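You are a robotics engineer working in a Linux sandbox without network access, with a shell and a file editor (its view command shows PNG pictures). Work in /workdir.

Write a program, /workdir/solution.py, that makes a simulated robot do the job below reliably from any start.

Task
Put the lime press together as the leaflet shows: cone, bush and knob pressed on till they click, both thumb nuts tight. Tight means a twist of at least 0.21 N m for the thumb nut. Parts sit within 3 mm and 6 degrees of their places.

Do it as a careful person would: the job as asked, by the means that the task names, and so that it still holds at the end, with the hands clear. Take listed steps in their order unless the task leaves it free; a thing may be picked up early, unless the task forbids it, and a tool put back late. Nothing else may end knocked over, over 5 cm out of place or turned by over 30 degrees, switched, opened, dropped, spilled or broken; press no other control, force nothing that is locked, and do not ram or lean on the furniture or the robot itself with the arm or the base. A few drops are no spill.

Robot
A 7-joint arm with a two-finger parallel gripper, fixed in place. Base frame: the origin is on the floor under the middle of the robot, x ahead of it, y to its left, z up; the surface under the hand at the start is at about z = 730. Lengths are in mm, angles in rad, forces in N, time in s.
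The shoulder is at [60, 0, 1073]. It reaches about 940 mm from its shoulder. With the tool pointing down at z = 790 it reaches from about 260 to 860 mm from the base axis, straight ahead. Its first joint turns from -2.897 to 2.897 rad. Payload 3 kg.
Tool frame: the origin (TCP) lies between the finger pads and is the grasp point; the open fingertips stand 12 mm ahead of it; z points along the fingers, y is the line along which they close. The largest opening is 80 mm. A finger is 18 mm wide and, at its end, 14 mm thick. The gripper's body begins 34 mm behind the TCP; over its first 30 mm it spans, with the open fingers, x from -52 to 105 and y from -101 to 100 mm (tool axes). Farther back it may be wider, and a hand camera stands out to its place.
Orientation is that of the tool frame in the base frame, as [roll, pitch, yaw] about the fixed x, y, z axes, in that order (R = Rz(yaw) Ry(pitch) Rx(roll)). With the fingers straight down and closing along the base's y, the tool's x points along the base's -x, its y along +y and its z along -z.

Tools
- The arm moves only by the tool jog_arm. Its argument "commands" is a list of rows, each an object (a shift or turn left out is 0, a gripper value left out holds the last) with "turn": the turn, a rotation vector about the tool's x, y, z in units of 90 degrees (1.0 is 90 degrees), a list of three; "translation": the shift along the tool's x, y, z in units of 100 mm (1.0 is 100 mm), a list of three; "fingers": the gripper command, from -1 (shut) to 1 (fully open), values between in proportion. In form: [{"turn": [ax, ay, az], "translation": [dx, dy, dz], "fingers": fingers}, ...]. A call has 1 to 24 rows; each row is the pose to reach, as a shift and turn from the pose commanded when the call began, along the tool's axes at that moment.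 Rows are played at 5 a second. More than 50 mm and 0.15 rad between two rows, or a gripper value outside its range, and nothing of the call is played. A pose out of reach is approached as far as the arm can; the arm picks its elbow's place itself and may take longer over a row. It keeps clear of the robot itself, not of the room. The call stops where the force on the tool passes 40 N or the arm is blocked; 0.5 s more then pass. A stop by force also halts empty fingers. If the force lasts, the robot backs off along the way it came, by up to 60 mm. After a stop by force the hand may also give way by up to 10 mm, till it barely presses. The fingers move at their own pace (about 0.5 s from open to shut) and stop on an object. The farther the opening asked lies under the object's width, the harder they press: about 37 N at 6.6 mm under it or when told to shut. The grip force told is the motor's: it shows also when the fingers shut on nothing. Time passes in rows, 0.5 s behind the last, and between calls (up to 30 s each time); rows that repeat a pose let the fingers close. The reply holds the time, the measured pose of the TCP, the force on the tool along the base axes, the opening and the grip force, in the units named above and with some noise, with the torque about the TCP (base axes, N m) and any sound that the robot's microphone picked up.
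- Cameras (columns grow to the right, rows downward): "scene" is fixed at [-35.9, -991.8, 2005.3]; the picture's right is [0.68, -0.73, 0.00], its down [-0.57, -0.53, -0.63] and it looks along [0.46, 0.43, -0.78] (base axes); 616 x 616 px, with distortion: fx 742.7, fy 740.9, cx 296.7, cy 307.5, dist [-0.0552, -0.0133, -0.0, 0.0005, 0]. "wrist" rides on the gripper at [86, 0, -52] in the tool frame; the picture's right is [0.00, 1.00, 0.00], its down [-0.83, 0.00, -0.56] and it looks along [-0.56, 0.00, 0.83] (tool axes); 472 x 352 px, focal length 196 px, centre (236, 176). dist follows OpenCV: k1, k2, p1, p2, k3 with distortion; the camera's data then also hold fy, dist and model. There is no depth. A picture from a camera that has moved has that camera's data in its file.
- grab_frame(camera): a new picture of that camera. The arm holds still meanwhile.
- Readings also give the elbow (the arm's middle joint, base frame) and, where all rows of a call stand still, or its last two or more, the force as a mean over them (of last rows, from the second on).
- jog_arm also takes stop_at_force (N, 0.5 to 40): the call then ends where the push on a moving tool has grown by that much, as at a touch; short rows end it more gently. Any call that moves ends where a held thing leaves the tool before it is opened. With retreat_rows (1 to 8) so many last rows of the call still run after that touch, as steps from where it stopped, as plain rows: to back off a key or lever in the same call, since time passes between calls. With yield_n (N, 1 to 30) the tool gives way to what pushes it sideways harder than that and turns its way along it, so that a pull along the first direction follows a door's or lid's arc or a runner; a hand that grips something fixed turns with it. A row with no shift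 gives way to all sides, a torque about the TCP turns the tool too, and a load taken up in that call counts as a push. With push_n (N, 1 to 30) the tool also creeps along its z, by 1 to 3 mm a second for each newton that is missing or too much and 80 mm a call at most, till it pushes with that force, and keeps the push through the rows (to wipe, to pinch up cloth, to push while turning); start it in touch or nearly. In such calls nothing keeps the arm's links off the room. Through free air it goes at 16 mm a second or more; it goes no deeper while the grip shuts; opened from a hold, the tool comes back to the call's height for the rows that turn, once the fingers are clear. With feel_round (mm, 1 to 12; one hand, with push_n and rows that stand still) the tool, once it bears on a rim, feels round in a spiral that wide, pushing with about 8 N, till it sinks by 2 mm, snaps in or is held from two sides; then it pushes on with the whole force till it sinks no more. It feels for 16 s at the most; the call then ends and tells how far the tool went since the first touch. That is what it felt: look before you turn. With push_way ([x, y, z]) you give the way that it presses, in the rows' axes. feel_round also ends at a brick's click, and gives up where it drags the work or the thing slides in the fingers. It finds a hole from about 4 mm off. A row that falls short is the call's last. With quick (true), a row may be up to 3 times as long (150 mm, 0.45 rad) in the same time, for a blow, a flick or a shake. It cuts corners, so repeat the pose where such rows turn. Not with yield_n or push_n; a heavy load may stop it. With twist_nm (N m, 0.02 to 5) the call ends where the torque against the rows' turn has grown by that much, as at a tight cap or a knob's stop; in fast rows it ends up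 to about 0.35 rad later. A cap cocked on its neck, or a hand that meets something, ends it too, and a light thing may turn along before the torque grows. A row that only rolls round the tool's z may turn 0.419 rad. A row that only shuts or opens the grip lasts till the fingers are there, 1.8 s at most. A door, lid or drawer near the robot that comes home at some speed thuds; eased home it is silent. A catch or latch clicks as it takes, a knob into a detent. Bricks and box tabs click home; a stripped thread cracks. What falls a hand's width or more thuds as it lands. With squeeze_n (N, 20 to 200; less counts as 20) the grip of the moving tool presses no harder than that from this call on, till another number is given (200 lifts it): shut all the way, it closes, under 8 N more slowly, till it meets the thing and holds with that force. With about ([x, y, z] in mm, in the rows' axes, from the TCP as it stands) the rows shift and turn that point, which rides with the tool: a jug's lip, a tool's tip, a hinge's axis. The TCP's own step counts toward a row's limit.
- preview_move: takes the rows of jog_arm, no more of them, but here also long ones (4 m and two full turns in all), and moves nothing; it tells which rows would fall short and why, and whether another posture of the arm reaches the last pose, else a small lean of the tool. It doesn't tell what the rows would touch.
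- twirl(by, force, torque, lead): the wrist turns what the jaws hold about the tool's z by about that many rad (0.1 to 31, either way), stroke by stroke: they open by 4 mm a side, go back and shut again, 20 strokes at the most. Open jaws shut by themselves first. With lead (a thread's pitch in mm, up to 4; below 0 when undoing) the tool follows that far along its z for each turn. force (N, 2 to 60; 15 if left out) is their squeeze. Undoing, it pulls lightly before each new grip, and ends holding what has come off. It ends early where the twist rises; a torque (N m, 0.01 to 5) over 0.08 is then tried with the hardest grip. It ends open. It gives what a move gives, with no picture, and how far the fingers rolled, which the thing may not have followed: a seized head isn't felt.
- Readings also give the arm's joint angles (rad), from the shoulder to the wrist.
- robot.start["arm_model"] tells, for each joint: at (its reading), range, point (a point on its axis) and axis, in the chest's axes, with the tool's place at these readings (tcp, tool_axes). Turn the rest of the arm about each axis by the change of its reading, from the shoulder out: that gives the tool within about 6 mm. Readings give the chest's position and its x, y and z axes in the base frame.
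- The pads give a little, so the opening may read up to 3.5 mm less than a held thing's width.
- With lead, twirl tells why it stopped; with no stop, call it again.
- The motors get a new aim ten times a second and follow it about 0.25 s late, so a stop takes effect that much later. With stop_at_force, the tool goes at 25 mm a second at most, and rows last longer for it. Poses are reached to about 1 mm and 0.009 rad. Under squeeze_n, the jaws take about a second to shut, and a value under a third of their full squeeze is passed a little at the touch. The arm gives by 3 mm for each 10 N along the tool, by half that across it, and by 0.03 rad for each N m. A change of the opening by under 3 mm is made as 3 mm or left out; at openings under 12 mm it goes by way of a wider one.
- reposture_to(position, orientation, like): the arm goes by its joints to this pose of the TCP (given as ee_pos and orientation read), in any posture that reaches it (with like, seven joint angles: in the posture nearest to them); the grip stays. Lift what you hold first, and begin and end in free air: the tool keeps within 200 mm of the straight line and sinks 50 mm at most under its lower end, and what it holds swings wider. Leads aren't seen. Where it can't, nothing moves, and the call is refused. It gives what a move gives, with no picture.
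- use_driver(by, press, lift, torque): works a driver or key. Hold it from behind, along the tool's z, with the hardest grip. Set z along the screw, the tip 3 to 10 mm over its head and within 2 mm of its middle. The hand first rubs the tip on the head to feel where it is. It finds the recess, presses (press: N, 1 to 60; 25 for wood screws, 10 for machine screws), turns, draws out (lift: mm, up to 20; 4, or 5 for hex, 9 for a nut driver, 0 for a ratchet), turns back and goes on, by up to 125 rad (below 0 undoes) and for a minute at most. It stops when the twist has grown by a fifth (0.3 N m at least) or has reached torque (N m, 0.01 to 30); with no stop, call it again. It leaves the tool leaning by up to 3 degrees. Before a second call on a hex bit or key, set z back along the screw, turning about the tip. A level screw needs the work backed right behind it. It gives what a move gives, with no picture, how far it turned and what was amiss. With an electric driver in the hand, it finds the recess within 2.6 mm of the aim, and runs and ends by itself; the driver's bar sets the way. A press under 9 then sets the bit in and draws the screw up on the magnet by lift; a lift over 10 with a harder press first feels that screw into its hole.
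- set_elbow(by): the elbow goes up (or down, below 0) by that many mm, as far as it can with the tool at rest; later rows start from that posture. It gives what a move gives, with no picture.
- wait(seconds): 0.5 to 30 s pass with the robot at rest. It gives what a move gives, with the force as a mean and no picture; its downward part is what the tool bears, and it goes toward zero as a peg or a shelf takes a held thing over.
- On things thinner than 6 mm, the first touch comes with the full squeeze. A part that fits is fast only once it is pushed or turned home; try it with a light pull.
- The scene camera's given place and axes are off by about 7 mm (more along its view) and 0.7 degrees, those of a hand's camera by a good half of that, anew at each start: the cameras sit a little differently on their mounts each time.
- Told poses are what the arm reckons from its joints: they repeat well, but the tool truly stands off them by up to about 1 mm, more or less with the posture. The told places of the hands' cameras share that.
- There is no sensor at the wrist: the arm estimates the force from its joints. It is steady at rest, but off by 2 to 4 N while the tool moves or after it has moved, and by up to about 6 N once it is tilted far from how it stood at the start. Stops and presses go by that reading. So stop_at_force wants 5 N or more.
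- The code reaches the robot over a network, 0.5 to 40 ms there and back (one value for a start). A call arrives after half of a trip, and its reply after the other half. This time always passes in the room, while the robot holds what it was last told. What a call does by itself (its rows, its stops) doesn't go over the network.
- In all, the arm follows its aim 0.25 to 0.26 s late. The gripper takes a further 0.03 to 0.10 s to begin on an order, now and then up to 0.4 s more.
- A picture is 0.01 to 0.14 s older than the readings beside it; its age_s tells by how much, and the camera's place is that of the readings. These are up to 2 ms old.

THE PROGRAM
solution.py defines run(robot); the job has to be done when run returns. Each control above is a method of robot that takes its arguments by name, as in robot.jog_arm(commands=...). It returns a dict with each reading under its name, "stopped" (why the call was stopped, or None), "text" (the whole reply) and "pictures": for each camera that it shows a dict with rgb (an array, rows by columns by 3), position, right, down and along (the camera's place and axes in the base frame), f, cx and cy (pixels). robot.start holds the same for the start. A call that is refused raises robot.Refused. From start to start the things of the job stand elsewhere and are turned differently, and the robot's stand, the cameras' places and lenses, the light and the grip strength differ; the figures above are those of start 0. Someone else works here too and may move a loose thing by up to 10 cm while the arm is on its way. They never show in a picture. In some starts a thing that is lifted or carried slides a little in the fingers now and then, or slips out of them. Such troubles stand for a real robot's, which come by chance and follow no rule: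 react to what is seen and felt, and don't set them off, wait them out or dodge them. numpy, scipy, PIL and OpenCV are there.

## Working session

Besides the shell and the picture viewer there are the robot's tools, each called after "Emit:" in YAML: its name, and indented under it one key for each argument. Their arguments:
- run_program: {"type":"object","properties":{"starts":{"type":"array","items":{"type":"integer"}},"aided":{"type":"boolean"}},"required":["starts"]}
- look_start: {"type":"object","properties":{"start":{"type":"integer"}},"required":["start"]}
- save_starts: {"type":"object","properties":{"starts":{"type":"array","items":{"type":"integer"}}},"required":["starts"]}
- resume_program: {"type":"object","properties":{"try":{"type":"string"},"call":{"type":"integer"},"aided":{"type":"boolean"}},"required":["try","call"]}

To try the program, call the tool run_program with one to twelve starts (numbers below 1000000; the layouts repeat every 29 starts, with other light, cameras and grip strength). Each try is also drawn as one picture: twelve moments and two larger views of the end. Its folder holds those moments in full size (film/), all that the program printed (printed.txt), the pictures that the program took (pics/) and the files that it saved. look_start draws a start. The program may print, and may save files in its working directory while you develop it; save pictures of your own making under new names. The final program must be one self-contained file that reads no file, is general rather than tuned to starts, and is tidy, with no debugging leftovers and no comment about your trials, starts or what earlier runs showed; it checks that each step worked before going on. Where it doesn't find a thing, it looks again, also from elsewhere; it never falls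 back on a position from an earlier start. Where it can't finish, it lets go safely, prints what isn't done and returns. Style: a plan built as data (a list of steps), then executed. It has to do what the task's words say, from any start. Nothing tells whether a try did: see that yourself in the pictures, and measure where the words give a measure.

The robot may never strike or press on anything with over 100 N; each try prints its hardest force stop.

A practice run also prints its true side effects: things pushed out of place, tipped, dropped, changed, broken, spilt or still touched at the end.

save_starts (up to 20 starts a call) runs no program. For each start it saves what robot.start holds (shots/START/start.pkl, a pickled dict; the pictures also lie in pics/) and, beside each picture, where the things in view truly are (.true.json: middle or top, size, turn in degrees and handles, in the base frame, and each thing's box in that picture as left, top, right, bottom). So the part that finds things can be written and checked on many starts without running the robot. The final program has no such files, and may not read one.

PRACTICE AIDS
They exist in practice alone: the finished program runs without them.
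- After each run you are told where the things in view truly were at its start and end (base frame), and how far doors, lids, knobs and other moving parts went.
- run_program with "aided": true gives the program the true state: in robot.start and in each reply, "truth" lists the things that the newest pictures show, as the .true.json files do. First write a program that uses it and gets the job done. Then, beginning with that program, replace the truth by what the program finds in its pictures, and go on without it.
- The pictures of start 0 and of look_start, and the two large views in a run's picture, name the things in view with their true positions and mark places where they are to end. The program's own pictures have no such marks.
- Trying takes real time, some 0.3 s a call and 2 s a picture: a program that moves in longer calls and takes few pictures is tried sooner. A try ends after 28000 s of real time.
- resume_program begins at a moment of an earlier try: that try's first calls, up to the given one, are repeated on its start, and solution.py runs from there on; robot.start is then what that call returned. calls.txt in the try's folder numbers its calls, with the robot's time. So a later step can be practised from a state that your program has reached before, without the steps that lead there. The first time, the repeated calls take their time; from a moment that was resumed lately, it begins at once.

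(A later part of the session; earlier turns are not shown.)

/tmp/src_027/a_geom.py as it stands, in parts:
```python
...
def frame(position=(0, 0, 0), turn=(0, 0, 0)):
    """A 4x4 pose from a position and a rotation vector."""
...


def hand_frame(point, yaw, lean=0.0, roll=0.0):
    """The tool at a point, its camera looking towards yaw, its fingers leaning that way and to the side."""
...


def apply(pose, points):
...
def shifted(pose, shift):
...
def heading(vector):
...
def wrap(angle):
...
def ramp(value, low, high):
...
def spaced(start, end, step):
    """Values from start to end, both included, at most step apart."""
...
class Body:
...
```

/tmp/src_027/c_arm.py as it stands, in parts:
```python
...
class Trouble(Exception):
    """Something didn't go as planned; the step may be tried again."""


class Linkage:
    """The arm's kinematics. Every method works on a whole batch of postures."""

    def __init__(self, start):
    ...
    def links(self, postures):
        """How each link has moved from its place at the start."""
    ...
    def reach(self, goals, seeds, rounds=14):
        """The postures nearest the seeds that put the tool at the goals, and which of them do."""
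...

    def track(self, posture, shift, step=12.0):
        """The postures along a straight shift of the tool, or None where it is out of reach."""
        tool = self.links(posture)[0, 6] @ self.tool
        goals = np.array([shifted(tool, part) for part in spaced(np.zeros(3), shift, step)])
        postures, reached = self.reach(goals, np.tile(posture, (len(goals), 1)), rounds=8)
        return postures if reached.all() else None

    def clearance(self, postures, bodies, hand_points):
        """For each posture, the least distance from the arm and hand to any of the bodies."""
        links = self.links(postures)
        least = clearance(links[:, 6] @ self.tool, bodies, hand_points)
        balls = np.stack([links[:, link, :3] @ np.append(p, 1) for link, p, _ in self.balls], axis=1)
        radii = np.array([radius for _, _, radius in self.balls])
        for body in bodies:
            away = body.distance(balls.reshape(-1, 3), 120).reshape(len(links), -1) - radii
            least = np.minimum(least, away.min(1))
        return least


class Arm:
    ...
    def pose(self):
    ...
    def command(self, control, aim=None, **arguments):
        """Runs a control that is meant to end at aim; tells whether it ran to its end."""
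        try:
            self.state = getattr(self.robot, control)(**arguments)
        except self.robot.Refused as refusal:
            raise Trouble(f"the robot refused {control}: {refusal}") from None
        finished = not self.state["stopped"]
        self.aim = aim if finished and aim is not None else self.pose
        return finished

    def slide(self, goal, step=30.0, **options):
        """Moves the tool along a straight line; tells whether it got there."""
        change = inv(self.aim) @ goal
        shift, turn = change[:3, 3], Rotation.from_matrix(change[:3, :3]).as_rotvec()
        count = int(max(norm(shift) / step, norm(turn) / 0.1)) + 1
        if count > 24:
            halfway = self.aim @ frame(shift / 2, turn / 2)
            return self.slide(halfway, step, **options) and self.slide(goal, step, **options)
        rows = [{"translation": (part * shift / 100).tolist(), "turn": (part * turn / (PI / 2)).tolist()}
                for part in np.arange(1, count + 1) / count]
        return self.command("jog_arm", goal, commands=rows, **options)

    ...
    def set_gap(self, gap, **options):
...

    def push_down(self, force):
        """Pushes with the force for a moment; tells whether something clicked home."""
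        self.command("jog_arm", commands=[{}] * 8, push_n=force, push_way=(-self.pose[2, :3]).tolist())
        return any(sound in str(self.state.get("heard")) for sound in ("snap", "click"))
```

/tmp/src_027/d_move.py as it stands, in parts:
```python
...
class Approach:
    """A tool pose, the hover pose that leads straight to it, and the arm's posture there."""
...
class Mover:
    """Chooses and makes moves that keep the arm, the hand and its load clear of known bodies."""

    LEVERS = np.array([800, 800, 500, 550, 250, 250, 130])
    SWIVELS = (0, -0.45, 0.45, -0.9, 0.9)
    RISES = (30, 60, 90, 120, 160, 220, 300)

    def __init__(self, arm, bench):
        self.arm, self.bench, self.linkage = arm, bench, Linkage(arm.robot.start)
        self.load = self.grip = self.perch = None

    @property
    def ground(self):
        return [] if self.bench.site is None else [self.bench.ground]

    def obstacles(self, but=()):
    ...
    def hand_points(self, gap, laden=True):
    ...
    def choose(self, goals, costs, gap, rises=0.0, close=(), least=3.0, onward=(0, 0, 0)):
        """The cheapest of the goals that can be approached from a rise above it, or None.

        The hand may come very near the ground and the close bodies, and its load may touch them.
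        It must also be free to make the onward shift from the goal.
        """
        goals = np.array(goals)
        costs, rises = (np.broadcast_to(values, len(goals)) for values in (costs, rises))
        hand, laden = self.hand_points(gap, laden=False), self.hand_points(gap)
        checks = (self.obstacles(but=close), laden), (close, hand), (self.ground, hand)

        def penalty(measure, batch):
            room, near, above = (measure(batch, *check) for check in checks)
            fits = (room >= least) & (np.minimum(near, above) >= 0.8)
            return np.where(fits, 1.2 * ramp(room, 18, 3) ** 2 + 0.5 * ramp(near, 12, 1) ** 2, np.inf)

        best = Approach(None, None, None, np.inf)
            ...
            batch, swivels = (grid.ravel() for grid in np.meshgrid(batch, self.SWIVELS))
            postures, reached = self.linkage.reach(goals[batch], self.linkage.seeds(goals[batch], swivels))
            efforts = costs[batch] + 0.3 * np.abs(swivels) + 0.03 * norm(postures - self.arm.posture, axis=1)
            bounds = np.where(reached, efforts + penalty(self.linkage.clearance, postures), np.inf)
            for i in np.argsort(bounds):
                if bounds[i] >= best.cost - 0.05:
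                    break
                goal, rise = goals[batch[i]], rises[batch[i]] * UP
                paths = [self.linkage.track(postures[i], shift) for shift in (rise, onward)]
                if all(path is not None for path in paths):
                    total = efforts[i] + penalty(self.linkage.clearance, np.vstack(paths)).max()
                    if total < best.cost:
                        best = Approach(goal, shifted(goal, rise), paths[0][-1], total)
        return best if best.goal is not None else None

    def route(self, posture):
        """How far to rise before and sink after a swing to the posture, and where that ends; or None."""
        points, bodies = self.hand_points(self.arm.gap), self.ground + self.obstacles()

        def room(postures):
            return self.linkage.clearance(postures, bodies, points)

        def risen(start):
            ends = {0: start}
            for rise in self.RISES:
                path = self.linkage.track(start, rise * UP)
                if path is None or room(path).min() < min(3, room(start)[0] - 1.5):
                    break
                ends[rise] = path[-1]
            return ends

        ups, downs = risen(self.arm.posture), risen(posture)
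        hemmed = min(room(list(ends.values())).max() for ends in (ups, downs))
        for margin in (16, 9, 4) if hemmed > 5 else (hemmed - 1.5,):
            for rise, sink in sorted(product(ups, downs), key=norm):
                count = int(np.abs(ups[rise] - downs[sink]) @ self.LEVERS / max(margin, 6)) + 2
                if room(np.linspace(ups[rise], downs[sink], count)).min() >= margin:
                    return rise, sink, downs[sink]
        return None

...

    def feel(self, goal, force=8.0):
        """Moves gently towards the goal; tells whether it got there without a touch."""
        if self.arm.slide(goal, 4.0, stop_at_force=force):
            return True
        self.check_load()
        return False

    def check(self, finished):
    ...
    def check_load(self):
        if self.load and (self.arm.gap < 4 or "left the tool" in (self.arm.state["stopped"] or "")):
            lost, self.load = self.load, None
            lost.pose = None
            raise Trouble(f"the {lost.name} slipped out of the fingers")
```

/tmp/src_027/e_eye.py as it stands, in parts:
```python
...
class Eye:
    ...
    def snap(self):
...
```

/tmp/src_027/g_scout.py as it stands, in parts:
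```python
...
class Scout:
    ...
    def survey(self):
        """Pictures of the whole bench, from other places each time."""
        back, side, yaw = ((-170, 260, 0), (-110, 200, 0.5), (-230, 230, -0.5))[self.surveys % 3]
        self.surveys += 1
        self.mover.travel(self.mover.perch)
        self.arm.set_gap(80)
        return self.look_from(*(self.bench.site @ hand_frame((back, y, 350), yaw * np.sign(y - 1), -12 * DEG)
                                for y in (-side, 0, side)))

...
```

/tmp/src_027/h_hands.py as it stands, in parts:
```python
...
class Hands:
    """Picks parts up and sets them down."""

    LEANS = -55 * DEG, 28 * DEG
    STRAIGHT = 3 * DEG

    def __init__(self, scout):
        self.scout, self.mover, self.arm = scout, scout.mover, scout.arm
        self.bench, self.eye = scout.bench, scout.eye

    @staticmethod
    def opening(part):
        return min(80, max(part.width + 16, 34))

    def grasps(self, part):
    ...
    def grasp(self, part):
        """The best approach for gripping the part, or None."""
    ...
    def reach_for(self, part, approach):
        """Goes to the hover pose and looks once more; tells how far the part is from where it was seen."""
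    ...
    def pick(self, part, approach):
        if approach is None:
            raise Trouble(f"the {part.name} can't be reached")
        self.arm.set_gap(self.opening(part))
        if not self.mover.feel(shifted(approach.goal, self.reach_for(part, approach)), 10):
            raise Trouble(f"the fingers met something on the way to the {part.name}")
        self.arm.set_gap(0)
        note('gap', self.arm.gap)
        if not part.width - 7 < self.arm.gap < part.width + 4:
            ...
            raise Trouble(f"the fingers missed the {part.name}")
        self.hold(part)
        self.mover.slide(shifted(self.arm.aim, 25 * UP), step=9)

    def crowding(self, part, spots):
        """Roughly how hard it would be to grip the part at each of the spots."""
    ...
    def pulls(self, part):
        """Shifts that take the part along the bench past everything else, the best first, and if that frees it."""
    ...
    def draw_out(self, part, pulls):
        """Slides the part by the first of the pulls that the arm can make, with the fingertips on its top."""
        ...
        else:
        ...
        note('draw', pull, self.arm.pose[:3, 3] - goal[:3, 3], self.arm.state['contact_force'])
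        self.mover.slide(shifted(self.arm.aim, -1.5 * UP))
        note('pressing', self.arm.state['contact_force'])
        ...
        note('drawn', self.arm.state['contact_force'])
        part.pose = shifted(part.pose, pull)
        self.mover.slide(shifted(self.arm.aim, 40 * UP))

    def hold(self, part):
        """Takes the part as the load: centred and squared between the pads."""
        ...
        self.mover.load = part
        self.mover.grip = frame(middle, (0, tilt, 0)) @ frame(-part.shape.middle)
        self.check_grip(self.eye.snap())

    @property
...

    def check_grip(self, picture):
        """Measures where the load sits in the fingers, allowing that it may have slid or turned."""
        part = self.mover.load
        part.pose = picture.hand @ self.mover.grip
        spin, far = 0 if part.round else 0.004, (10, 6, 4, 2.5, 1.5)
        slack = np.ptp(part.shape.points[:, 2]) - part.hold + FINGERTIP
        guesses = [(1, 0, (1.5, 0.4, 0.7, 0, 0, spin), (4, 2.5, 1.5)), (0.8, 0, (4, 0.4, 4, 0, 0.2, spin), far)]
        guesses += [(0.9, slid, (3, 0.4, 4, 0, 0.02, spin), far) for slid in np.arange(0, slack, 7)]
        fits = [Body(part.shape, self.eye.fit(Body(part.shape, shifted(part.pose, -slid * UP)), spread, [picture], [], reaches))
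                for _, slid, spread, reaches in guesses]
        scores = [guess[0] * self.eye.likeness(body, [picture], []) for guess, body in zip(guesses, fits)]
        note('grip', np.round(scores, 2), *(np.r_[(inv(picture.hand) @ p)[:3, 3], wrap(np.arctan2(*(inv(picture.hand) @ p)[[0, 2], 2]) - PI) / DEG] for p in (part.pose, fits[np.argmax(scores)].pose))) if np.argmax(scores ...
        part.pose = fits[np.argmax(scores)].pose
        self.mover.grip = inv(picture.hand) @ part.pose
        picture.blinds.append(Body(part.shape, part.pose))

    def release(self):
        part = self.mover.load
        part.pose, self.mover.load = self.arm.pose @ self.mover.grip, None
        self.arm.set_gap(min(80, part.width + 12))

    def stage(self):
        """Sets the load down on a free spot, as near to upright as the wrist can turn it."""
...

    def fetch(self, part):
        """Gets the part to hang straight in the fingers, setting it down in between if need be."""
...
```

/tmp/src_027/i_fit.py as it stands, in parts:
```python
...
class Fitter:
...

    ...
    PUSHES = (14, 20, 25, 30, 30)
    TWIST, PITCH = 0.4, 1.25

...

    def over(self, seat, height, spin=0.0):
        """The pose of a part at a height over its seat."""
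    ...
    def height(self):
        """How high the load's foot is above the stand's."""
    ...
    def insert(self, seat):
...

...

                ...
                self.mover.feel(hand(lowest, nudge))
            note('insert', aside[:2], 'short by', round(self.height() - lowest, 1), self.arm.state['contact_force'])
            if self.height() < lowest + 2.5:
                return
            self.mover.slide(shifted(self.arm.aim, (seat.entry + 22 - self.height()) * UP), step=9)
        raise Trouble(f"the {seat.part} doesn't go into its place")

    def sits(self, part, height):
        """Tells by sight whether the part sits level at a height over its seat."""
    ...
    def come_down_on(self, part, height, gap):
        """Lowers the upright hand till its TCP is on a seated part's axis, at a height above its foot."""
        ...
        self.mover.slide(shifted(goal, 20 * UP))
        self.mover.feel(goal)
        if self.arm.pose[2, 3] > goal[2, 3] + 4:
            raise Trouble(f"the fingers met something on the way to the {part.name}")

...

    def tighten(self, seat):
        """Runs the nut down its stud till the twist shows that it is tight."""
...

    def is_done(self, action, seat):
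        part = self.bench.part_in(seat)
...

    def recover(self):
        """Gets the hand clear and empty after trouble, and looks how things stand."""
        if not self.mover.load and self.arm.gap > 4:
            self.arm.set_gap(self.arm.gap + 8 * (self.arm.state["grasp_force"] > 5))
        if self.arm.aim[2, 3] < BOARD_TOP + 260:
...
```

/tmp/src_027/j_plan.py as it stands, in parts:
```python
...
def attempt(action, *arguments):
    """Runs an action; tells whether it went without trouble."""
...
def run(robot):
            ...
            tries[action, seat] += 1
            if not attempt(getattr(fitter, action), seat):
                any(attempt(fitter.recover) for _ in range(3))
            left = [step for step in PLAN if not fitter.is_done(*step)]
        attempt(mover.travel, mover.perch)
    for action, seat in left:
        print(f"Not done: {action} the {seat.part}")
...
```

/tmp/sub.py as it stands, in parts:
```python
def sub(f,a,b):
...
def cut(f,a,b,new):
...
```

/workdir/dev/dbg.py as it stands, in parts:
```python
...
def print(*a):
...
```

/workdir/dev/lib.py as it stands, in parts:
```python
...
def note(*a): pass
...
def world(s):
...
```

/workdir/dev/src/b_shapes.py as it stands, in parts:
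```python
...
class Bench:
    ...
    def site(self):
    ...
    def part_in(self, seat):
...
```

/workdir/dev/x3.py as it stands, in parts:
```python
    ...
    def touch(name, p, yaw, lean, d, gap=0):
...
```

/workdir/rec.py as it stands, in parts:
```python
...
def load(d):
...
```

```bash
cd /workdir && cat > /tmp/t31.py <<'EOF'
exec(open('/workdir/dev/lib.py').read())
L=load('runs/027_start20')
for i in range(465,520):
    T=L[i][2].get('truth')
    if L[i][0]=='twirl': print(i,'twirl',{k:L[i][2].get(k) for k in('fingers rolled','strokes','ft_torque')})
    if T: print(i,L[i][0],[(t['name'][:9],t['centre'],t['yaw']) for t in T if t['name'] in('thumb nut','press stand') and t['centre'][2]>800])
EOF
python3 /tmp/t31.py; cat runs/028_start20/calls.txt | tail -3; ls runs/028_start20
```

```text
465 jog_arm [('thumb nut', [672.0, 434.0, 912.0], 39.0), ('thumb nut', [577.0, 529.0, 946.0], 158.0), ('press sta', [624.0, 482.0, 829.0], -45.0)]
466 grab_frame [('thumb nut', [672.0, 434.0, 912.0], 39.0), ('thumb nut', [577.0, 529.0, 946.0], 158.0), ('press sta', [624.0, 482.0, 829.0], -45.0)]
467 jog_arm [('thumb nut', [672.0, 434.0, 912.0], 39.0), ('thumb nut', [575.0, 530.0, 930.0], 158.0), ('press sta', [624.0, 482.0, 829.0], -45.0)]
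468 jog_arm [('thumb nut', [672.0, 434.0, 912.0], 39.0), ('thumb nut', [575.0, 530.0, 920.0], 157.0), ('press sta', [624.0, 482.0, 829.0], -45.0)]
469 jog_arm [('thumb nut', [672.0, 434.0, 912.0], 39.0), ('thumb nut', [575.0, 530.0, 920.0], 157.0), ('press sta', [624.0, 482.0, 829.0], -45.0)]
470 jog_arm [('thumb nut', [672.0, 434.0, 912.0], 39.0), ('thumb nut', [575.0, 530.0, 920.0], 157.0), ('press sta', [624.0, 482.0, 829.0], -45.0)]
471 reposture_to [('thumb nut', [672.0, 434.0, 912.0], 39.0), ('thumb nut', [575.0, 530.0, 920.0], 157.0), ('press sta', [624.0, 482.0, 829.0], -45.0)]
472 grab_frame [('thumb nut', [672.0, 434.0, 912.0], 39.0), ('thumb nut', [575.0, 530.0, 920.0], 157.0), ('press sta', [624.0, 482.0, 829.0], -45.0)]
473 reposture_to [('thumb nut', [672.0, 434.0, 912.0], 39.0), ('thumb nut', [575.0, 530.0, 920.0], 157.0), ('press sta', [624.0, 482.0, 829.0], -45.0)]
474 grab_frame [('thumb nut', [672.0, 434.0, 912.0], 39.0), ('thumb nut', [575.0, 530.0, 920.0], 157.0), ('press sta', [624.0, 482.0, 829.0], -45.0)]
475 reposture_to [('thumb nut', [672.0, 434.0, 912.0], 39.0), ('thumb nut', [575.0, 530.0, 920.0], 157.0), ('press sta', [624.0, 482.0, 829.0], -45.0)]
476 grab_frame [('thumb nut', [672.0, 434.0, 912.0], 39.0), ('thumb nut', [575.0, 530.0, 920.0], 157.0), ('press sta', [624.0, 482.0, 829.0], -45.0)]
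477 jog_arm [('thumb nut', [672.0, 434.0, 912.0], 39.0), ('thumb nut', [575.0, 530.0, 920.0], 157.0), ('press sta', [624.0, 482.0, 829.0], -45.0)]
478 jog_arm [('thumb nut', [672.0, 434.0, 912.0], 39.0), ('thumb nut', [575.0, 530.0, 920.0], 157.0), ('press sta', [624.0, 482.0, 829.0], -45.0)]
479 jog_arm [('thumb nut', [672.0, 434.0, 912.0], 39.0), ('thumb nut', [575.0, 530.0, 920.0], 157.0), ('press sta', [624.0, 482.0, 829.0], -45.0)]
480 jog_arm [('thumb nut', [672.0, 434.0, 912.0], 39.0), ('thumb nut', [575.0, 530.0, 920.0], 157.0), ('press sta', [624.0, 482.0, 829.0], -45.0)]
481 twirl {'fingers rolled': 12.008, 'strokes': 5, 'ft_torque': [-0.11, 0.11, -0.13]}
481 twirl [('thumb nut', [672.0, 434.0, 912.0], 39.0), ('thumb nut', [575.0, 530.0, 918.0], -164.0), ('press sta', [624.0, 482.0, 829.0], -45.0)]
482 twirl {'fingers rolled': 12.008, 'strokes': 5, 'ft_torque': [0.13, -0.13, -0.16]}
482 twirl [('thumb nut', [672.0, 434.0, 912.0], 39.0), ('thumb nut', [575.0, 530.0, 915.0], -130.0), ('press sta', [624.0, 482.0, 829.0], -45.0)]
483 twirl {'fingers rolled': 12.008, 'strokes': 5, 'ft_torque': [0.08, 0.03, -0.09]}
483 twirl [('thumb nut', [672.0, 434.0, 912.0], 39.0), ('thumb nut', [576.0, 530.0, 913.0], -98.0), ('press sta', [624.0, 482.0, 829.0], -45.0)]
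484 twirl {'fingers rolled': 10.123, 'strokes': 7, 'ft_torque': [0.08, -0.05, -0.15]}
484 twirl [('thumb nut', [671.0, 434.0, 912.0], 39.0), ('thumb nut', [576.0, 531.0, 912.0], 129.0), ('press sta', [623.0, 482.0, 829.0], -45.0)]
485 twirl {'fingers rolled': 12.008, 'strokes': 5, 'ft_torque': [0.08, 0.04, -0.05]}
485 twirl [('thumb nut', [670.0, 434.0, 912.0], 38.0), ('thumb nut', [576.0, 531.0, 912.0], 128.0), ('press sta', [623.0, 482.0, 829.0], -46.0)]
486 jog_arm [('thumb nut', [670.0, 434.0, 912.0], 38.0), ('thumb nut', [576.0, 531.0, 912.0], 128.0), ('press sta', [623.0, 482.0, 829.0], -46.0)]
487 jog_arm [('thumb nut', [670.0, 434.0, 912.0], 38.0), ('thumb nut', [576.0, 531.0, 912.0], 128.0), ('press sta', [623.0, 482.0, 829.0], -46.0)]
488 reposture_to [('thumb nut', [670.0, 434.0, 912.0], 38.0), ('thumb nut', [576.0, 531.0, 912.0], 128.0), ('press sta', [623.0, 482.0, 829.0], -46.0)]
489 grab_frame [('thumb nut', [670.0, 434.0, 912.0], 38.0), ('thumb nut', [576.0, 531.0, 912.0], 128.0), ('press sta', [623.0, 482.0, 829.0], -46.0)]
490 reposture_to [('thumb nut', [670.0, 434.0, 912.0], 38.0), ('thumb nut', [576.0, 531.0, 912.0], 128.0), ('press sta', [623.0, 482.0, 829.0], -46.0)]
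491 grab_frame [('thumb nut', [670.0, 434.0, 912.0], 38.0), ('thumb nut', [576.0, 531.0, 912.0], 128.0), ('press sta', [623.0, 482.0, 829.0], -46.0)]
492 jog_arm [('thumb nut', [670.0, 434.0, 912.0], 38.0), ('thumb nut', [576.0, 531.0, 912.0], 128.0), ('press sta', [623.0, 482.0, 829.0], -46.0)]
493 reposture_to [('thumb nut', [670.0, 434.0, 912.0], 38.0), ('thumb nut', [576.0, 531.0, 912.0], 128.0)]
494 jog_arm [('thumb nut', [670.0, 434.0, 912.0], 38.0), ('thumb nut', [576.0, 531.0, 912.0], 128.0)]
495 reposture_to [('thumb nut', [670.0, 434.0, 912.0], 38.0), ('thumb nut', [576.0, 531.0, 912.0], 128.0)]
496 grab_frame [('thumb nut', [670.0, 434.0, 912.0], 38.0), ('thumb nut', [576.0, 531.0, 912.0], 128.0)]
497 reposture_to [('thumb nut', [670.0, 434.0, 912.0], 38.0), ('thumb nut', [576.0, 531.0, 912.0], 128.0), ('press sta', [623.0, 482.0, 829.0], -46.0)]
498 grab_frame [('thumb nut', [670.0, 434.0, 912.0], 38.0), ('thumb nut', [576.0, 531.0, 912.0], 128.0), ('press sta', [623.0, 482.0, 829.0], -46.0)]
499 reposture_to [('thumb nut', [670.0, 434.0, 912.0], 38.0), ('thumb nut', [576.0, 531.0, 912.0], 128.0)]
500 grab_frame [('thumb nut', [670.0, 434.0, 912.0], 38.0), ('thumb nut', [576.0, 531.0, 912.0], 128.0)]
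501 reposture_to [('thumb nut', [670.0, 434.0, 912.0], 38.0), ('thumb nut', [576.0, 531.0, 912.0], 128.0), ('press sta', [623.0, 482.0, 829.0], -46.0)]
502 grab_frame [('thumb nut', [670.0, 434.0, 912.0], 38.0), ('thumb nut', [576.0, 531.0, 912.0], 128.0), ('press sta', [623.0, 482.0, 829.0], -46.0)]
503 jog_arm [('thumb nut', [670.0, 434.0, 912.0], 38.0), ('thumb nut', [576.0, 531.0, 912.0], 128.0), ('press sta', [623.0, 482.0, 829.0], -46.0)]
504 jog_arm [('thumb nut', [670.0, 434.0, 912.0], 38.0), ('thumb nut', [576.0, 531.0, 912.0], 128.0), ('press sta', [623.0, 482.0, 829.0], -46.0)]
505 jog_arm [('thumb nut', [670.0, 434.0, 912.0], 38.0), ('thumb nut', [576.0, 531.0, 912.0], 128.0), ('press sta', [623.0, 482.0, 829.0], -46.0)]
506 jog_arm [('thumb nut', [670.0, 434.0, 912.0], 38.0), ('thumb nut', [576.0, 531.0, 912.0], 128.0), ('press sta', [623.0, 482.0, 829.0], -46.0)]
507 twirl {'fingers rolled': 9.268, 'strokes': 5, 'ft_torque': [0.17, 0.1, -0.05]}
507 twirl [('thumb nut', [670.0, 434.0, 912.0], 38.0), ('thumb nut', [576.0, 532.0, 912.0], 126.0), ('press sta', [623.0, 483.0, 829.0], -46.0)]
508 jog_arm [('thumb nut', [670.0, 434.0, 912.0], 38.0), ('thumb nut', [576.0, 532.0, 912.0], 126.0), ('press sta', [623.0, 483.0, 829.0], -46.0)]
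509 jog_arm [('thumb nut', [670.0, 434.0, 912.0], 38.0), ('thumb nut', [576.0, 532.0, 912.0], 126.0), ('press sta', [623.0, 483.0, 829.0], -46.0)]
510 reposture_to [('thumb nut', [670.0, 434.0, 912.0], 38.0), ('thumb nut', [576.0, 532.0, 912.0], 126.0), ('press sta', [623.0, 483.0, 829.0], -46.0)]
511 grab_frame [('thumb nut', [670.0, 434.0, 912.0], 38.0), ('thumb nut', [576.0, 532.0, 912.0], 126.0), ('press sta', [623.0, 483.0, 829.0], -46.0)]
512 reposture_to [('thumb nut', [670.0, 434.0, 912.0], 38.0), ('thumb nut', [576.0, 532.0, 912.0], 126.0), ('press sta', [623.0, 483.0, 829.0], -46.0)]
513 grab_frame [('thumb nut', [670.0, 434.0, 912.0], 38.0), ('thumb nut', [576.0, 532.0, 912.0], 126.0), ('press sta', [623.0, 483.0, 829.0], -46.0)]
514 reposture_to [('thumb nut', [670.0, 434.0, 912.0], 38.0), ('thumb nut', [576.0, 532.0, 912.0], 126.0), ('press sta', [623.0, 483.0, 829.0], -46.0)]
515 jog_arm [('thumb nut', [670.0, 434.0, 912.0], 38.0), ('thumb nut', [576.0, 532.0, 912.0], 126.0), ('press sta', [623.0, 483.0, 829.0], -46.0)]
516 grab_frame [('thumb nut', [670.0, 434.0, 912.0], 38.0), ('thumb nut', [576.0, 532.0, 912.0], 126.0), ('press sta', [623.0, 483.0, 829.0], -46.0)]
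517 reposture_to [('thumb nut', [670.0, 434.0, 912.0], 38.0), ('thumb nut', [576.0, 532.0, 912.0], 126.0), ('press sta', [623.0, 483.0, 829.0], -46.0)]
518 grab_frame [('thumb nut', [670.0, 434.0, 912.0], 38.0), ('thumb nut', [576.0, 532.0, 912.0], 126.0), ('press sta', [623.0, 483.0, 829.0], -46.0)]
519 jog_arm [('thumb nut', [670.0, 434.0, 912.0], 38.0), ('thumb nut', [576.0, 532.0, 912.0], 126.0), ('press sta', [623.0, 483.0, 829.0], -46.0)]
483 1041.1 s twirl
484 1090.7 s twirl
485 1109.3 s twirl
calls.txt
film
film.png
printed.txt
solution.py
```

```bash
cd /workdir && cat > solution.py <<'EOF'
import numpy as np
def run(robot):
    def yaw(r): return [(t['name'][:7],t['yaw']) for t in r['truth'] if t['name'] in ('thumb nut','press stand') and t['centre'][1]>470]
    def test(nm):
        r = robot.jog_arm(commands=[{'fingers':-1}])
        s = -1 if r['joint angles'][6] > 1.2 else 1
        r = robot.jog_arm(commands=[{'turn':[0,0,k*0.03/1.5708]} for k in range(1,17)], twist_nm=nm)
        print(nm, r['stopped'], r['ft_torque'], r['grasp_force'], r['orientation'], yaw(r))
        r = robot.jog_arm(commands=[{'fingers':0.1}])
        r = robot.jog_arm(commands=[{'turn':[0,0,-k*0.1/1.5708]} for k in range(1,4)])
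    for nm in (0.3,0.25,0.2,0.15): test(nm)
    r = robot.twirl(by=12, force=22, torque=0.4, lead=1.25)
    print(r['stopped'], r['fingers rolled'], yaw(r))
    for nm in (0.2,0.25,0.3,0.35,0.4,0.5,0.6): test(nm)
EOF
```

```text
(no output)
```

Emit:
resume_program:
  try: "027_start20"
  call: 483
  aided: true

```text
start 20: the program ran to its end; ended at 1136 s after 45 calls; force stops 0; side effects: none; picture: runs/029_start20/film.png
truly, at the start (base frame, mm): steel juice cup middle [403.0, 796.0, 772.0], turned 173.0 degrees; pip sieve middle [534.0, 385.0, 754.0], turned -110.0 degrees; plunger middle [462.0, 693.0, 804.0], turned -30.0 degrees; cross bar middle [843.0, 362.0, 748.0], turned -45.0 degrees; ribbed cone middle [302.0, 668.0, 760.0], turned 49.0 degrees; guide bush middle [797.0, 250.0, 752.0], turned 13.0 degrees; thumb nut middle [819.0, 184.0, 750.0], turned -20.0 degrees; thumb nut middle [771.0, 310.0, 750.0], turned 143.0 degrees; push knob middle [680.0, 227.0, 757.0], turned -125.0 degrees
truly, at the end (base frame, mm): steel juice cup middle [625.0, 482.0, 786.0], turned 112.0 degrees; pip sieve middle [625.0, 481.0, 820.0], turned -124.0 degrees; plunger middle [624.0, 482.0, 884.0], turned -45.0 degrees; cross bar middle [624.0, 482.0, 898.0], turned -45.0 degrees; guide bush middle [624.0, 482.0, 905.0], turned 119.0 degrees; thumb nut middle [671.0, 434.0, 912.0], turned 39.0 degrees; thumb nut middle [575.0, 530.0, 912.0], turned 126.0 degrees; push knob middle [680.0, 227.0, 757.0], turned -125.0 degrees; press stand middle [623.0, 482.0, 829.0], turned -45.0 degrees; white board middle [609.0, 468.0, 742.0], turned -45.0 degrees
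0.3 None [0.07, -0.12, -0.02] 38.0 [3.136, 0.007, 2.258] [('thumb n', -126.0), ('press s', -45.0)]
0.25 None [0.03, 0.05, -0.12] 38.3 [3.137, 0.005, 2.075] [('thumb n', -154.0), ('press s', -45.0)]
0.2 None [-0.03, -0.12, -0.15] 37.8 [3.13, 0.002, 1.892] [('thumb n', -180.0), ('press s', -45.0)]
0.15 None [0.18, 0.27, -0.12] 38.4 [3.133, -0.002, 1.716] [('thumb n', 153.0), ('press s', -45.0)]
the twist at the wrist rose to the torque asked for 0.192 [('thumb n', 134.0), ('press s', -45.0)]
0.2 stopped in row 2: the torque grew by the amount asked; the commanded pose is now the measured one [0.01, -0.06, -0.31] 38.2 [-3.138, -0.005, -1.599] [('thumb n', 134.0), ('press s', -45.0)]
0.25 stopped in row 2: the torque grew by the amount asked; the commanded pose is now the measured one [0.06, 0.11, -0.43] 38.0 [3.142, -0.007, -1.304] [('thumb n', 134.0), ('press s', -45.0)]
0.3 stopped in row 4: the torque grew by the amount asked; the commanded pose is now the measured one [0.18, 0.08, -0.24] 38.3 [3.142, -0.007, -1.053] [('thumb n', 135.0), ('press s', -45.0)]
0.35 stopped in row 12: the torque grew by the amount asked; the commanded pose is now the measured one [0.06, 0.08, -0.28] 38.1 [3.141, -0.005, -1.061] [('thumb n', 134.0), ('press s', -45.0)]
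0.4 stopped in row 12: the torque grew by the amount asked; the commanded pose is now the measured one [0.33, 0.06, -0.22] 35.2 [-3.141, -0.005, -1.07] [('thumb n', 134.0), ('press s', -45.0)]
0.5 stopped in row 14: the torque grew by the amount asked; the commanded pose is now the measured one [-0.1, 0.05, -0.09] 37.8 [-3.141, -0.006, -1.142] [('thumb n', 131.0), ('press s', -45.0)]
0.6 None [0.05, 0.19, 0.29] 37.7 [3.141, -0.003, -1.302] [('thumb n', 126.0), ('press s', -45.0)]
```

```bash
cd /workdir
cat > /tmp/e2.py <<'EOF'
exec(open('/workdir/dev/sub.py').read())
# --- arm
sub('c_arm.py','''    """Something didn't go as planned; the step may be tried again."""
''','''    """Something didn't go as planned; the step may be tried again."""


class Refusal(Trouble):
    """The robot wouldn't make a move."""
''')
sub('c_arm.py','raise Trouble(f"the robot refused','raise Refusal(f"the robot refused')
sub('c_arm.py','''    def push_down(self, force):
        """Pushes with the force for a moment; tells whether something clicked home."""
        self.command("jog_arm", commands=[{}] * 8, push_n=force, push_way=(-self.pose[2, :3]).tolist())
        return any(sound in str(self.state.get("heard")) for sound in ("snap", "click"))
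''','''    def push_down(self, force, shift=(0, 0, 0)):
        """Pushes with the force, for a moment or along a shift; tells whether something clicked home."""
        axes = self.aim[:3, :3]
        steps = np.linspace(0, 1, int(np.clip(norm(shift) / 5, 8, 24)))
        rows = [{"translation": (step / 100 * axes.T @ shift).tolist()} for step in steps]
        self.command("jog_arm", commands=rows, push_n=force, push_way=(-axes[2]).tolist())
        return any(sound in str(self.state.get("heard")) for sound in ("snap", "click"))

    def stopped_by(self, *words):
        return any(word in (self.state["stopped"] or "") for word in words)
''')
# --- mover
sub('d_move.py','''        self.load = self.grip = self.perch = None
''','''        self.load = self.grip = self.perch = self.target = None
        self.failures = []
''')
sub('d_move.py','''        It must also be free to make the onward shift from the goal.
        """
        goals = np.array(goals)
        costs, rises = (np.broadcast_to(values, len(goals)) for values in (costs, rises))
''','''        It must also be free to make the onward shift from the goal. Goals like those that have led to
        trouble cost more.
        """
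        goals = np.array(goals)
        costs, rises = (np.broadcast_to(values, len(goals)) for values in (costs, rises))
        for failure in self.failures:
            costs = costs + np.exp(-np.square((goals - failure) / (0.6, 0.6, 0.6, 30)).sum((1, 2)))
        starts = [self.arm.posture] + ([self.perch.posture] if self.perch else [])
''')
sub('d_move.py','''                    if total < best.cost:
''','''                    if total < best.cost and any(self.route(start, paths[0][-1], laden) for start in starts):
''')
cut('d_move.py','    def route(self','    def slide(self','''    def route(self, start, end, points):
        """How far to rise before and sink after a swing between postures, and where that ends; or None."""
        bodies = self.ground + self.obstacles()

        def room(postures):
            return self.linkage.clearance(postures, bodies, points)

        def risen(posture):
            ends = {0: posture}
            for rise in self.RISES:
                path = self.linkage.track(posture, rise * UP)
                if path is None or room(path).min() < min(3, room(posture)[0] - 1.5):
                    break
                ends[rise] = path[-1]
            return ends

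        def is_free(first, last, margin):
            count = int(np.abs(first - last) @ self.LEVERS / max(margin, 6)) + 2
            return all(room(np.linspace(first, last, n)).min() >= margin for n in (8, count))

        if is_free(start, end, self.MARGINS[0]):
            return 0, 0, end
        ups, downs = risen(start), risen(end)
        hemmed = min(room(list(ends.values())).max() for ends in (ups, downs))
        for margin in self.MARGINS if hemmed > 5 else (hemmed - 1.5,):
            for rise, sink in sorted(product(ups, downs), key=norm):
                if is_free(ups[rise], downs[sink], margin):
                    return rise, sink, downs[sink]
        return None

    def travel(self, approach):
        """Goes to the approach's hover pose, by way of the perch if there is no nearer way."""
        points = self.hand_points(self.arm.gap)
        route = self.route(self.arm.posture, approach.posture, points)
        if route is None and self.perch not in (None, approach):
            self.travel(self.perch)
            route = self.route(self.arm.posture, approach.posture, points)
        self.target = approach.goal
        if route is None:
            raise Trouble("there is no free way for the arm")
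        rise, sink, posture = route
        if rise:
            self.slide(shifted(self.arm.aim, rise * UP))
        self.swing(shifted(approach.hover, sink * UP), posture)
        if sink:
            self.slide(approach.hover)

    def swing(self, goal, posture):
        """Swings the joints to the posture, in two halves where the tool's way is much curved."""
        halfway = (self.arm.posture + posture) / 2
        middle = self.linkage.links(halfway)[0, 6] @ self.linkage.tool
        if norm((middle - (self.arm.pose + goal) / 2)[:3, 3]) < 120:
            try:
                return self.check(self.arm.swing(goal, posture))
            except Refusal:
                if np.abs(posture - halfway).max() < 0.1:
                    return self.slide(goal)
        self.swing(middle, halfway)
        return self.swing(goal, posture)

''')
sub('d_move.py','''    RISES = (30, 60, 90, 120, 160, 220, 300)
''','''    RISES = (30, 60, 90, 120, 160, 220, 300)
    MARGINS = (16, 9, 4)
''')
sub('d_move.py','''    def feel(self, goal, force=8.0):
        """Moves gently towards the goal; tells whether it got there without a touch."""
        if self.arm.slide(goal, 4.0, stop_at_force=force):
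            return True
        self.check_load()
        return False
''','''    def feel(self, goal, force=8.0, within=0.0):
        """Moves gently towards the goal; tells whether it got there, or within so much, before a touch."""
        finished = self.arm.slide(goal, 4.0, stop_at_force=force)
        self.check_load()
        return finished or norm((self.arm.pose - goal)[:3, 3]) < within
''')
sub('d_move.py','''"left the tool" in (self.arm.state["stopped"] or ""))''','''self.arm.stopped_by("left the tool"))''')
# --- scout
sub('g_scout.py','''        self.arm.set_gap(80)
        return self.look_from''','''        if not self.mover.load:
            self.arm.set_gap(80)
        return self.look_from''')
# --- hands
sub('h_hands.py','self.reach_for(part, approach)), 10):','self.reach_for(part, approach)), 10, within=4):')
sub('h_hands.py','''        self.hold(part)
        self.mover.slide(shifted(self.arm.aim, 25 * UP), step=9)
''','''        self.hold(part)
        self.mover.slide(shifted(self.arm.aim, 30 * UP), step=9)
        self.check_grip(self.eye.snap())
''')
sub('h_hands.py','''frame(-part.shape.middle)
        self.check_grip(self.eye.snap())
''','''frame(-part.shape.middle)
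''')
cut('h_hands.py',"        self.mover.slide(shifted(self.arm.aim, -1.5 * UP))","        part.pose = shifted(part.pose, pull)",'''        self.arm.push_down(self.DRAG_PUSH)
        note('pressing', self.arm.state['contact_force'], self.arm.pose[:3, 3])
        self.arm.push_down(self.DRAG_PUSH, pull)
        note('drawn', self.arm.state['contact_force'], self.arm.pose[:3, 3], self.arm.state['stopped'])
''')
sub('h_hands.py','''    STRAIGHT = 3 * DEG
''','''    STRAIGHT = 3 * DEG
    DRAG_PUSH = 8
''')
cut('h_hands.py','    def check_grip(','    def release(','''    def check_grip(self, picture):
        """Measures where the load sits in the fingers, allowing that it may have slid or turned."""
        part = self.mover.load
        part.pose = picture.hand @ self.mover.grip
        spin, far = 0 if part.round else 0.004, (10, 6, 4, 2.5, 1.5)
        slack = np.ptp(part.shape.points[:, 2]) - part.hold + FINGERTIP
        guesses = [(1, 0, (1.5, 0.4, 0, 0, 0, spin), (4, 2.5, 1.5)), (0.75, 0, (4, 0.4, 4, 0, 0.2, spin), far)]
        guesses += [(0.85, slid, (0.2, 0.4, 4, 0, 0.01, spin), far) for slid in np.arange(0, slack, 7)]
        fits = []
        for chance, slid, spread, reaches in guesses:
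            start = Body(part.shape, shifted(part.pose, -slid * UP))
            body = Body(part.shape, self.eye.fit(start, spread, [picture], [], reaches))
            aside = norm((body.middle - part.middle)[:2])
            fits.append(((chance - 0.25 * ramp(aside, 1.8, 3)) * self.eye.likeness(body, [picture], []), body))
        likeness, body = max(fits, key=lambda fit: fit[0])
        note('grip', np.round([f[0] for f in fits], 2), *(np.r_[(inv(picture.hand) @ p)[:3, 3], wrap(np.arctan2(*(inv(picture.hand) @ p)[[0, 2], 2]) - PI) / DEG] for p in (part.pose, body.pose))) if body is not fits[0][1] or likeness < 0.45 else None
        if likeness > 0.1:
            part.pose, self.mover.grip = body.pose, inv(picture.hand) @ body.pose
        picture.blinds.append(Body(part.shape, part.pose))

''')
sub('h_hands.py','''    def fetch(self, part):''','''    def let_go(self):
        """Lowers the load till it rests on whatever is below, and leaves it there."""
        self.mover.feel(shifted(self.arm.aim, (TABLE_TOP - self.arm.aim[2, 3]) * UP))
        self.release()
        self.mover.slide(shifted(self.arm.aim, 60 * UP))

    def fetch(self, part):''')
# --- fitter
sub('i_fit.py','''            note('insert', aside[:2], 'short by', round(self.height() - lowest, 1), self.arm.state['contact_force'])
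            if self.height() < lowest + 2.5:
                return
''','''            note('insert', aside[:2], 'short by', round(self.height() - lowest, 1), self.arm.state['contact_force'])
            if lowest + 2.5 < self.height() < lowest + 12:
                self.arm.push_down(8)
                note('pushed', round(self.height() - lowest, 1), self.arm.state['contact_force'])
            if self.height() < lowest + 3:
                return
''')
sub('i_fit.py','''        self.mover.feel(goal)
        if self.arm.pose[2, 3] > goal[2, 3] + 4:
''','''        if not self.mover.feel(goal, within=4.5):
''')
cut('i_fit.py','    def tighten(','    def is_done(','''    def resists_twist(self):
        """Grips the nut hard and turns it on slowly; tells whether the twist rises to what is wanted."""
        spare = self.mover.linkage.range[6].mean() - self.arm.posture[6]
        self.mover.slide(self.arm.aim @ frame(turn=np.clip(spare, -0.7, 0) * UP))
        self.arm.set_gap(0)
        rows = [{"turn": [0, 0, 0.02 * count]} for count in range(1, 21)]
        self.arm.command("jog_arm", commands=rows, twist_nm=self.PROOF)
        note('proof', self.arm.state['stopped'], self.arm.state['ft_torque'], self.arm.gap)
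        return self.arm.stopped_by("torque")

    def tighten(self, seat):
        """Runs the nut down its stud till the twist shows that it is tight."""
        part = self.bench.part_in(seat)
        self.come_down_on(part, part.hold, part.width + 10)
        for _ in range(5):
            free = self.arm.command("twirl", by=12, force=20, torque=self.TWIST, lead=self.PITCH)
            note('twirl', self.arm.pose[:3, 3], self.arm.state['stopped'], self.arm.state.get('fingers rolled'), self.arm.state['contact_force'])
            if not free or self.arm.state["fingers rolled"] < 11.5:
                break
        tight = self.resists_twist()
        self.arm.set_gap(part.width + 12)
        self.mover.slide(shifted(self.arm.aim, 45 * UP))
        part.fast = self.sits(part, seat.height) and tight
        if not part.fast:
            raise Trouble(f"the {part.name} isn't tight")

    def perform(self, action, seat):
        if self.mover.load:
            self.hands.stage()
        getattr(self, action)(seat)

''')
sub('i_fit.py','TWIST, PITCH = 0.4, 1.25','TWIST, PROOF, PITCH = 0.4, 0.35, 1.25')
sub('i_fit.py','''        if not self.mover.load and self.arm.gap > 4:
''','''        self.mover.failures.append(self.mover.target)
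        if not self.mover.load and self.arm.gap > 4:
''')
sub('j_plan.py','attempt(getattr(fitter, action), seat)','attempt(fitter.perform, action, seat)')
sub('j_plan.py','''        attempt(mover.travel, mover.perch)
''','''        if mover.load:
            attempt(fitter.hands.let_go)
        attempt(mover.travel, mover.perch)
''')
EOF
python3 /tmp/e2.py && ./build.sh && cat /tmp/t13.py && time python3 /tmp/t13.py 25 0 2
```

```text
1704 solution.py
exec(open('/workdir/dev/lib.py').read())
class Stop(Exception): pass
for s in map(int,sys.argv[1:]) if sys.argv[1:] else range(29):
    f=world(s)
    if f is None: continue
    out=f'{s}:'; t0=time.time(); site=f.bench.site
    for act,seat in PLAN:
        if act!='place': continue
        loose=[p for p in f.bench.parts if p.name==seat.part and not p.seat and p.pose is not None]
        if not loose: continue
        p=min(loose,key=lambda p:norm(p.middle-f.over(seat,0)[:3,3]))
        for k in range(4):
            a=f.hands.grasp(p)
            if a is None or a.cost>0.8 or k: out+=f'  {p.name} {apply(inv(site),p.middle).round()[:2]} t{tilt_of(p.pose)/DEG:.0f} '+('NONE' if a is None else f'c{a.cost:.1f} l{(PI-tilt_of(a.goal))/DEG:.0f}')
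            if a: break
            ch=f.mover.choose; got=[]
            def spy(*a,**k):
                r=ch(*a,**k)
                if r and 'onward' in k: got.append((r,k['onward'])); raise Stop
                return r
            f.mover.choose=spy
            try: f.hands.draw_out(p)
            except Stop: out+=f' DRAW c{got[0][0].cost:.1f} ->'; p.pose=shifted(p.pose,got[0][1])
            except Trouble: out+=' NODRAW'; break
            finally: f.mover.choose=ch
        p.seat=seat; p.pose=f.over(seat,seat.height,PI/2)
    print(out,f'[{time.time()-t0:.0f}s]',flush=True)Traceback (most recent call last):
  File "/tmp/t13.py", line 22, in <module>
    try: f.hands.draw_out(p)
         ~~~~~~~~~~~~~~~~^^^
TypeError: Hands.draw_out() missing 1 required positional argument: 'pulls'

real	0m2.585s
user	0m4.518s
sys	0m0.162s
```

```bash
cd /workdir && sed -i 's/try: f.hands.draw_out(p)/try: f.hands.draw_out(p,f.hands.pulls(p)[0])/' /tmp/t13.py && sed -i 's/out=f.{s}:.; t0/f.mover.perch=f.mover.choose([frame(f.mover.linkage.shoulder,heading(f.bench.site[:3,0])*UP)@hand_frame((380,0,100),0)],0,80); out=f"{s}:"; t0/' /tmp/t13.py && time python3 /tmp/t13.py 25 0 2 9 15 19
```

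```text
25:  cross bar [  36. -326.] t0 NONE DRAW c0.9 ->  cross bar [   5. -252.] t0 c0.1 l0  bush [-219. -126.] t90 c4.2 l21  thumb nut [ 117. -145.] t0 NONE DRAW c2.1 ->  thumb nut [   6. -191.] t0 c0.3 l0  thumb nut [-212.  -41.] t36 c2.4 l7 [63s]
0:  cross bar [  41. -209.] t0 c0.9 l0  bush [-254.  -71.] t180 c15.5 l21  thumb nut [   0. -406.] t0 c3.3 l28 [8s]
2:  cup [112. 330.] t0 c2.4 l28  cross bar [  67. -331.] t0 NONE DRAW c0.9 ->  cross bar [  -7. -300.] t0 c0.1 l0  thumb nut [ 128. -122.] t0 NONE DRAW c3.1 ->  thumb nut [  17. -168.] t0 c0.4 l0 [156s]
9:  cup [121.   0.] t0 c2.9 l7  plunger [123. 321.] t0 c2.3 l14  cross bar [  26. -117.] t0 NONE DRAW c1.6 ->  cross bar [  26. -237.] t0 c0.3 l0  bush [-250. -101.] t180 c15.5 l21  thumb nut [  67. -376.] t0 c3.7 l42 [45s]
15:  cross bar [  92. -261.] t0 NONE DRAW c1.0 ->  cross bar [ -19. -307.] t0 c0.1 l0  thumb nut [-211.  153.] t48 c1.2 l48 [35s]
19:  cup [ 75. 386.] t0 c1.3 l0  thumb nut [-212.   13.] t44 c3.7 l0  thumb nut [ 124. -312.] t0 c2.7 l14  knob [ -59. -408.] t0 c2.7 l49 [15s]
real	5m22.275s
user	9m36.718s
sys	0m3.595s
```

```bash
cd /workdir && cat > /tmp/t32.py <<'EOF'
exec(open('/workdir/dev/lib.py').read())
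f=world(2); m=f.mover
m.perch=m.choose([frame(m.linkage.shoulder,heading(f.bench.site[:3,0])*UP)@hand_frame((380,0,100),0)],0,80)
r0=m.route; S=[]
def route(*a):
    t=time.time(); r=r0(*a); S.append((r is not None,time.time()-t)); return r
m.route=route
p=[p for p in f.bench.parts if p.name=='thumb nut']; p=max(p,key=lambda p:p.middle[0]); 
for q,seat in zip(f.bench.parts[:6],(IN_RING,ON_CUP,IN_SIEVE,ON_CONE,ON_POSTS,IN_BAR)): q.seat=seat; q.pose=f.over(seat,seat.height,PI/2)
def rep(n,t): 
    A=np.array(S).reshape(-1,2); print(n,round(time.time()-t,1),'routes ok',int(A[:,0].sum()),round(A[A[:,0]==1,1].sum(),1),'fail',int((A[:,0]==0).sum()),round(A[A[:,0]==0,1].sum(),1)); S.clear()
t=time.time(); print(f.hands.grasp(p)); rep('grasp',t)
t=time.time(); pl=f.hands.pulls(p); rep('pulls',t)
ch=m.choose
class Stop(Exception): pass
def spy(*a,**k):
    r=ch(*a,**k); print(k.get('onward'), r and r.cost)
    if r: raise Stop
m.choose=spy; t=time.time()
try: f.hands.draw_out(p,pl[0])
except Stop: pass
rep('draw',t)
EOF
OMP_NUM_THREADS=1 OPENBLAS_NUM_THREADS=1 python3 /tmp/t32.py
```

```text
None
grasp 3.8 routes ok 0 0.0 fail 0 0.0
pulls 146.4 routes ok 11 9.7 fail 59 108.1
[-110.87  -45.92    0.  ] 3.0657336052714355
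draw 5.4 routes ok 1 2.6 fail 0 0.0
```

```bash
cd /workdir && cat > /tmp/e3.py <<'EOF'
exec(open('/workdir/dev/sub.py').read())
cut('c_arm.py','    def track(self','    def clearance(self','''    def track(self, posture, shift, step=10.0):
        """The postures along a straight shift of the tool, and whether each is in reach."""
        tool = self.links(posture)[0, 6] @ self.tool
        goals = np.array([shifted(tool, part) for part in spaced(np.zeros(3), shift, step)])
        return self.reach(goals, np.tile(posture, (len(goals), 1)), rounds=8)

''')
cut('d_move.py','                paths = [self.linkage.track','        return best if','''                (up, can_rise), (on, can_shift) = (self.linkage.track(postures[i], way) for way in (rise, onward))
                if can_rise.all() and can_shift.all():
                    total = efforts[i] + penalty(self.linkage.clearance, np.vstack([up, on])).max()
                    if total < best.cost and any(self.route(start, up[-1], laden) for start in starts):
                        best = Approach(goal, shifted(goal, rise), up[-1], total)
''')
cut('d_move.py','    def route(self','    def travel(self','''    def route(self, start, end, points):
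        """A way between postures, or None: the shifts out from both ends, and the posture to swing to."""
        bodies = self.ground + self.obstacles()

        def room(postures):
            return self.linkage.clearance(postures, bodies, points)

        def exits(posture):
            inward = (self.linkage.shoulder - apply(self.linkage.links(posture)[0, 6] @ self.linkage.tool, (0, 0, 0)))[:2]
            options = []
            for way in (UP, np.append(0.6 * inward / norm(inward), 0.8)):
                path, reached = self.linkage.track(posture, self.RISES[-1] * way)
                rooms = room(path)
                free = np.logical_and.accumulate(reached & (rooms >= min(3, rooms[0] - 1.5))) | (np.arange(len(path)) == 0)
                rows = np.round(np.array(self.RISES) / self.RISES[-1] * (len(path) - 1)).astype(int)
                options.append([(rise * way, path[row], rooms[row]) for rise, row in zip(self.RISES, rows) if free[row]])
            return max(options, key=len)

        def is_free(first, last, margin):
            count = int(np.abs(first - last) @ self.LEVERS / max(margin, 6)) + 2
            return all(room(np.linspace(first, last, n)[1:-1]).min() >= margin for n in (8, count + 1))

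        if room([start, end]).min() >= self.MARGINS[0] and is_free(start, end, self.MARGINS[0]):
            return np.zeros(3), np.zeros(3), end
        pairs = sorted(product(exits(start), exits(end)), key=lambda pair: norm([pair[0][0], pair[1][0]]))
        hemmed = max(min(up[2], down[2]) for up, down in pairs)
        for margin in self.MARGINS if hemmed > 5 else (hemmed - 1.5,):
            for up, down in pairs:
                if min(up[2], down[2]) >= margin and is_free(up[1], down[1], margin):
                    return up[0], down[0], down[1]
        return None

''')
sub('d_move.py','''        rise, sink, posture = route
        if rise:
            self.slide(shifted(self.arm.aim, rise * UP))
        self.swing(shifted(approach.hover, sink * UP), posture)
        if sink:
            self.slide(approach.hover)
''','''        rise, sink, posture = route
        self.slide(shifted(self.arm.aim, rise))
        self.swing(shifted(approach.hover, sink), posture)
        self.slide(approach.hover)
''')
sub('d_move.py','RISES = (30,','RISES = (0, 30,')
EOF
python3 /tmp/e3.py; OMP_NUM_THREADS=1 OPENBLAS_NUM_THREADS=1 python3 /tmp/t32.py
```

```text
None
grasp 4.0 routes ok 0 0.0 fail 0 0.0
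pulls 105.5 routes ok 13 24.3 fail 36 52.7
[-110.87  -45.92    0.  ] 3.0657336052714355
draw 4.1 routes ok 1 1.3 fail 0 0.0
```

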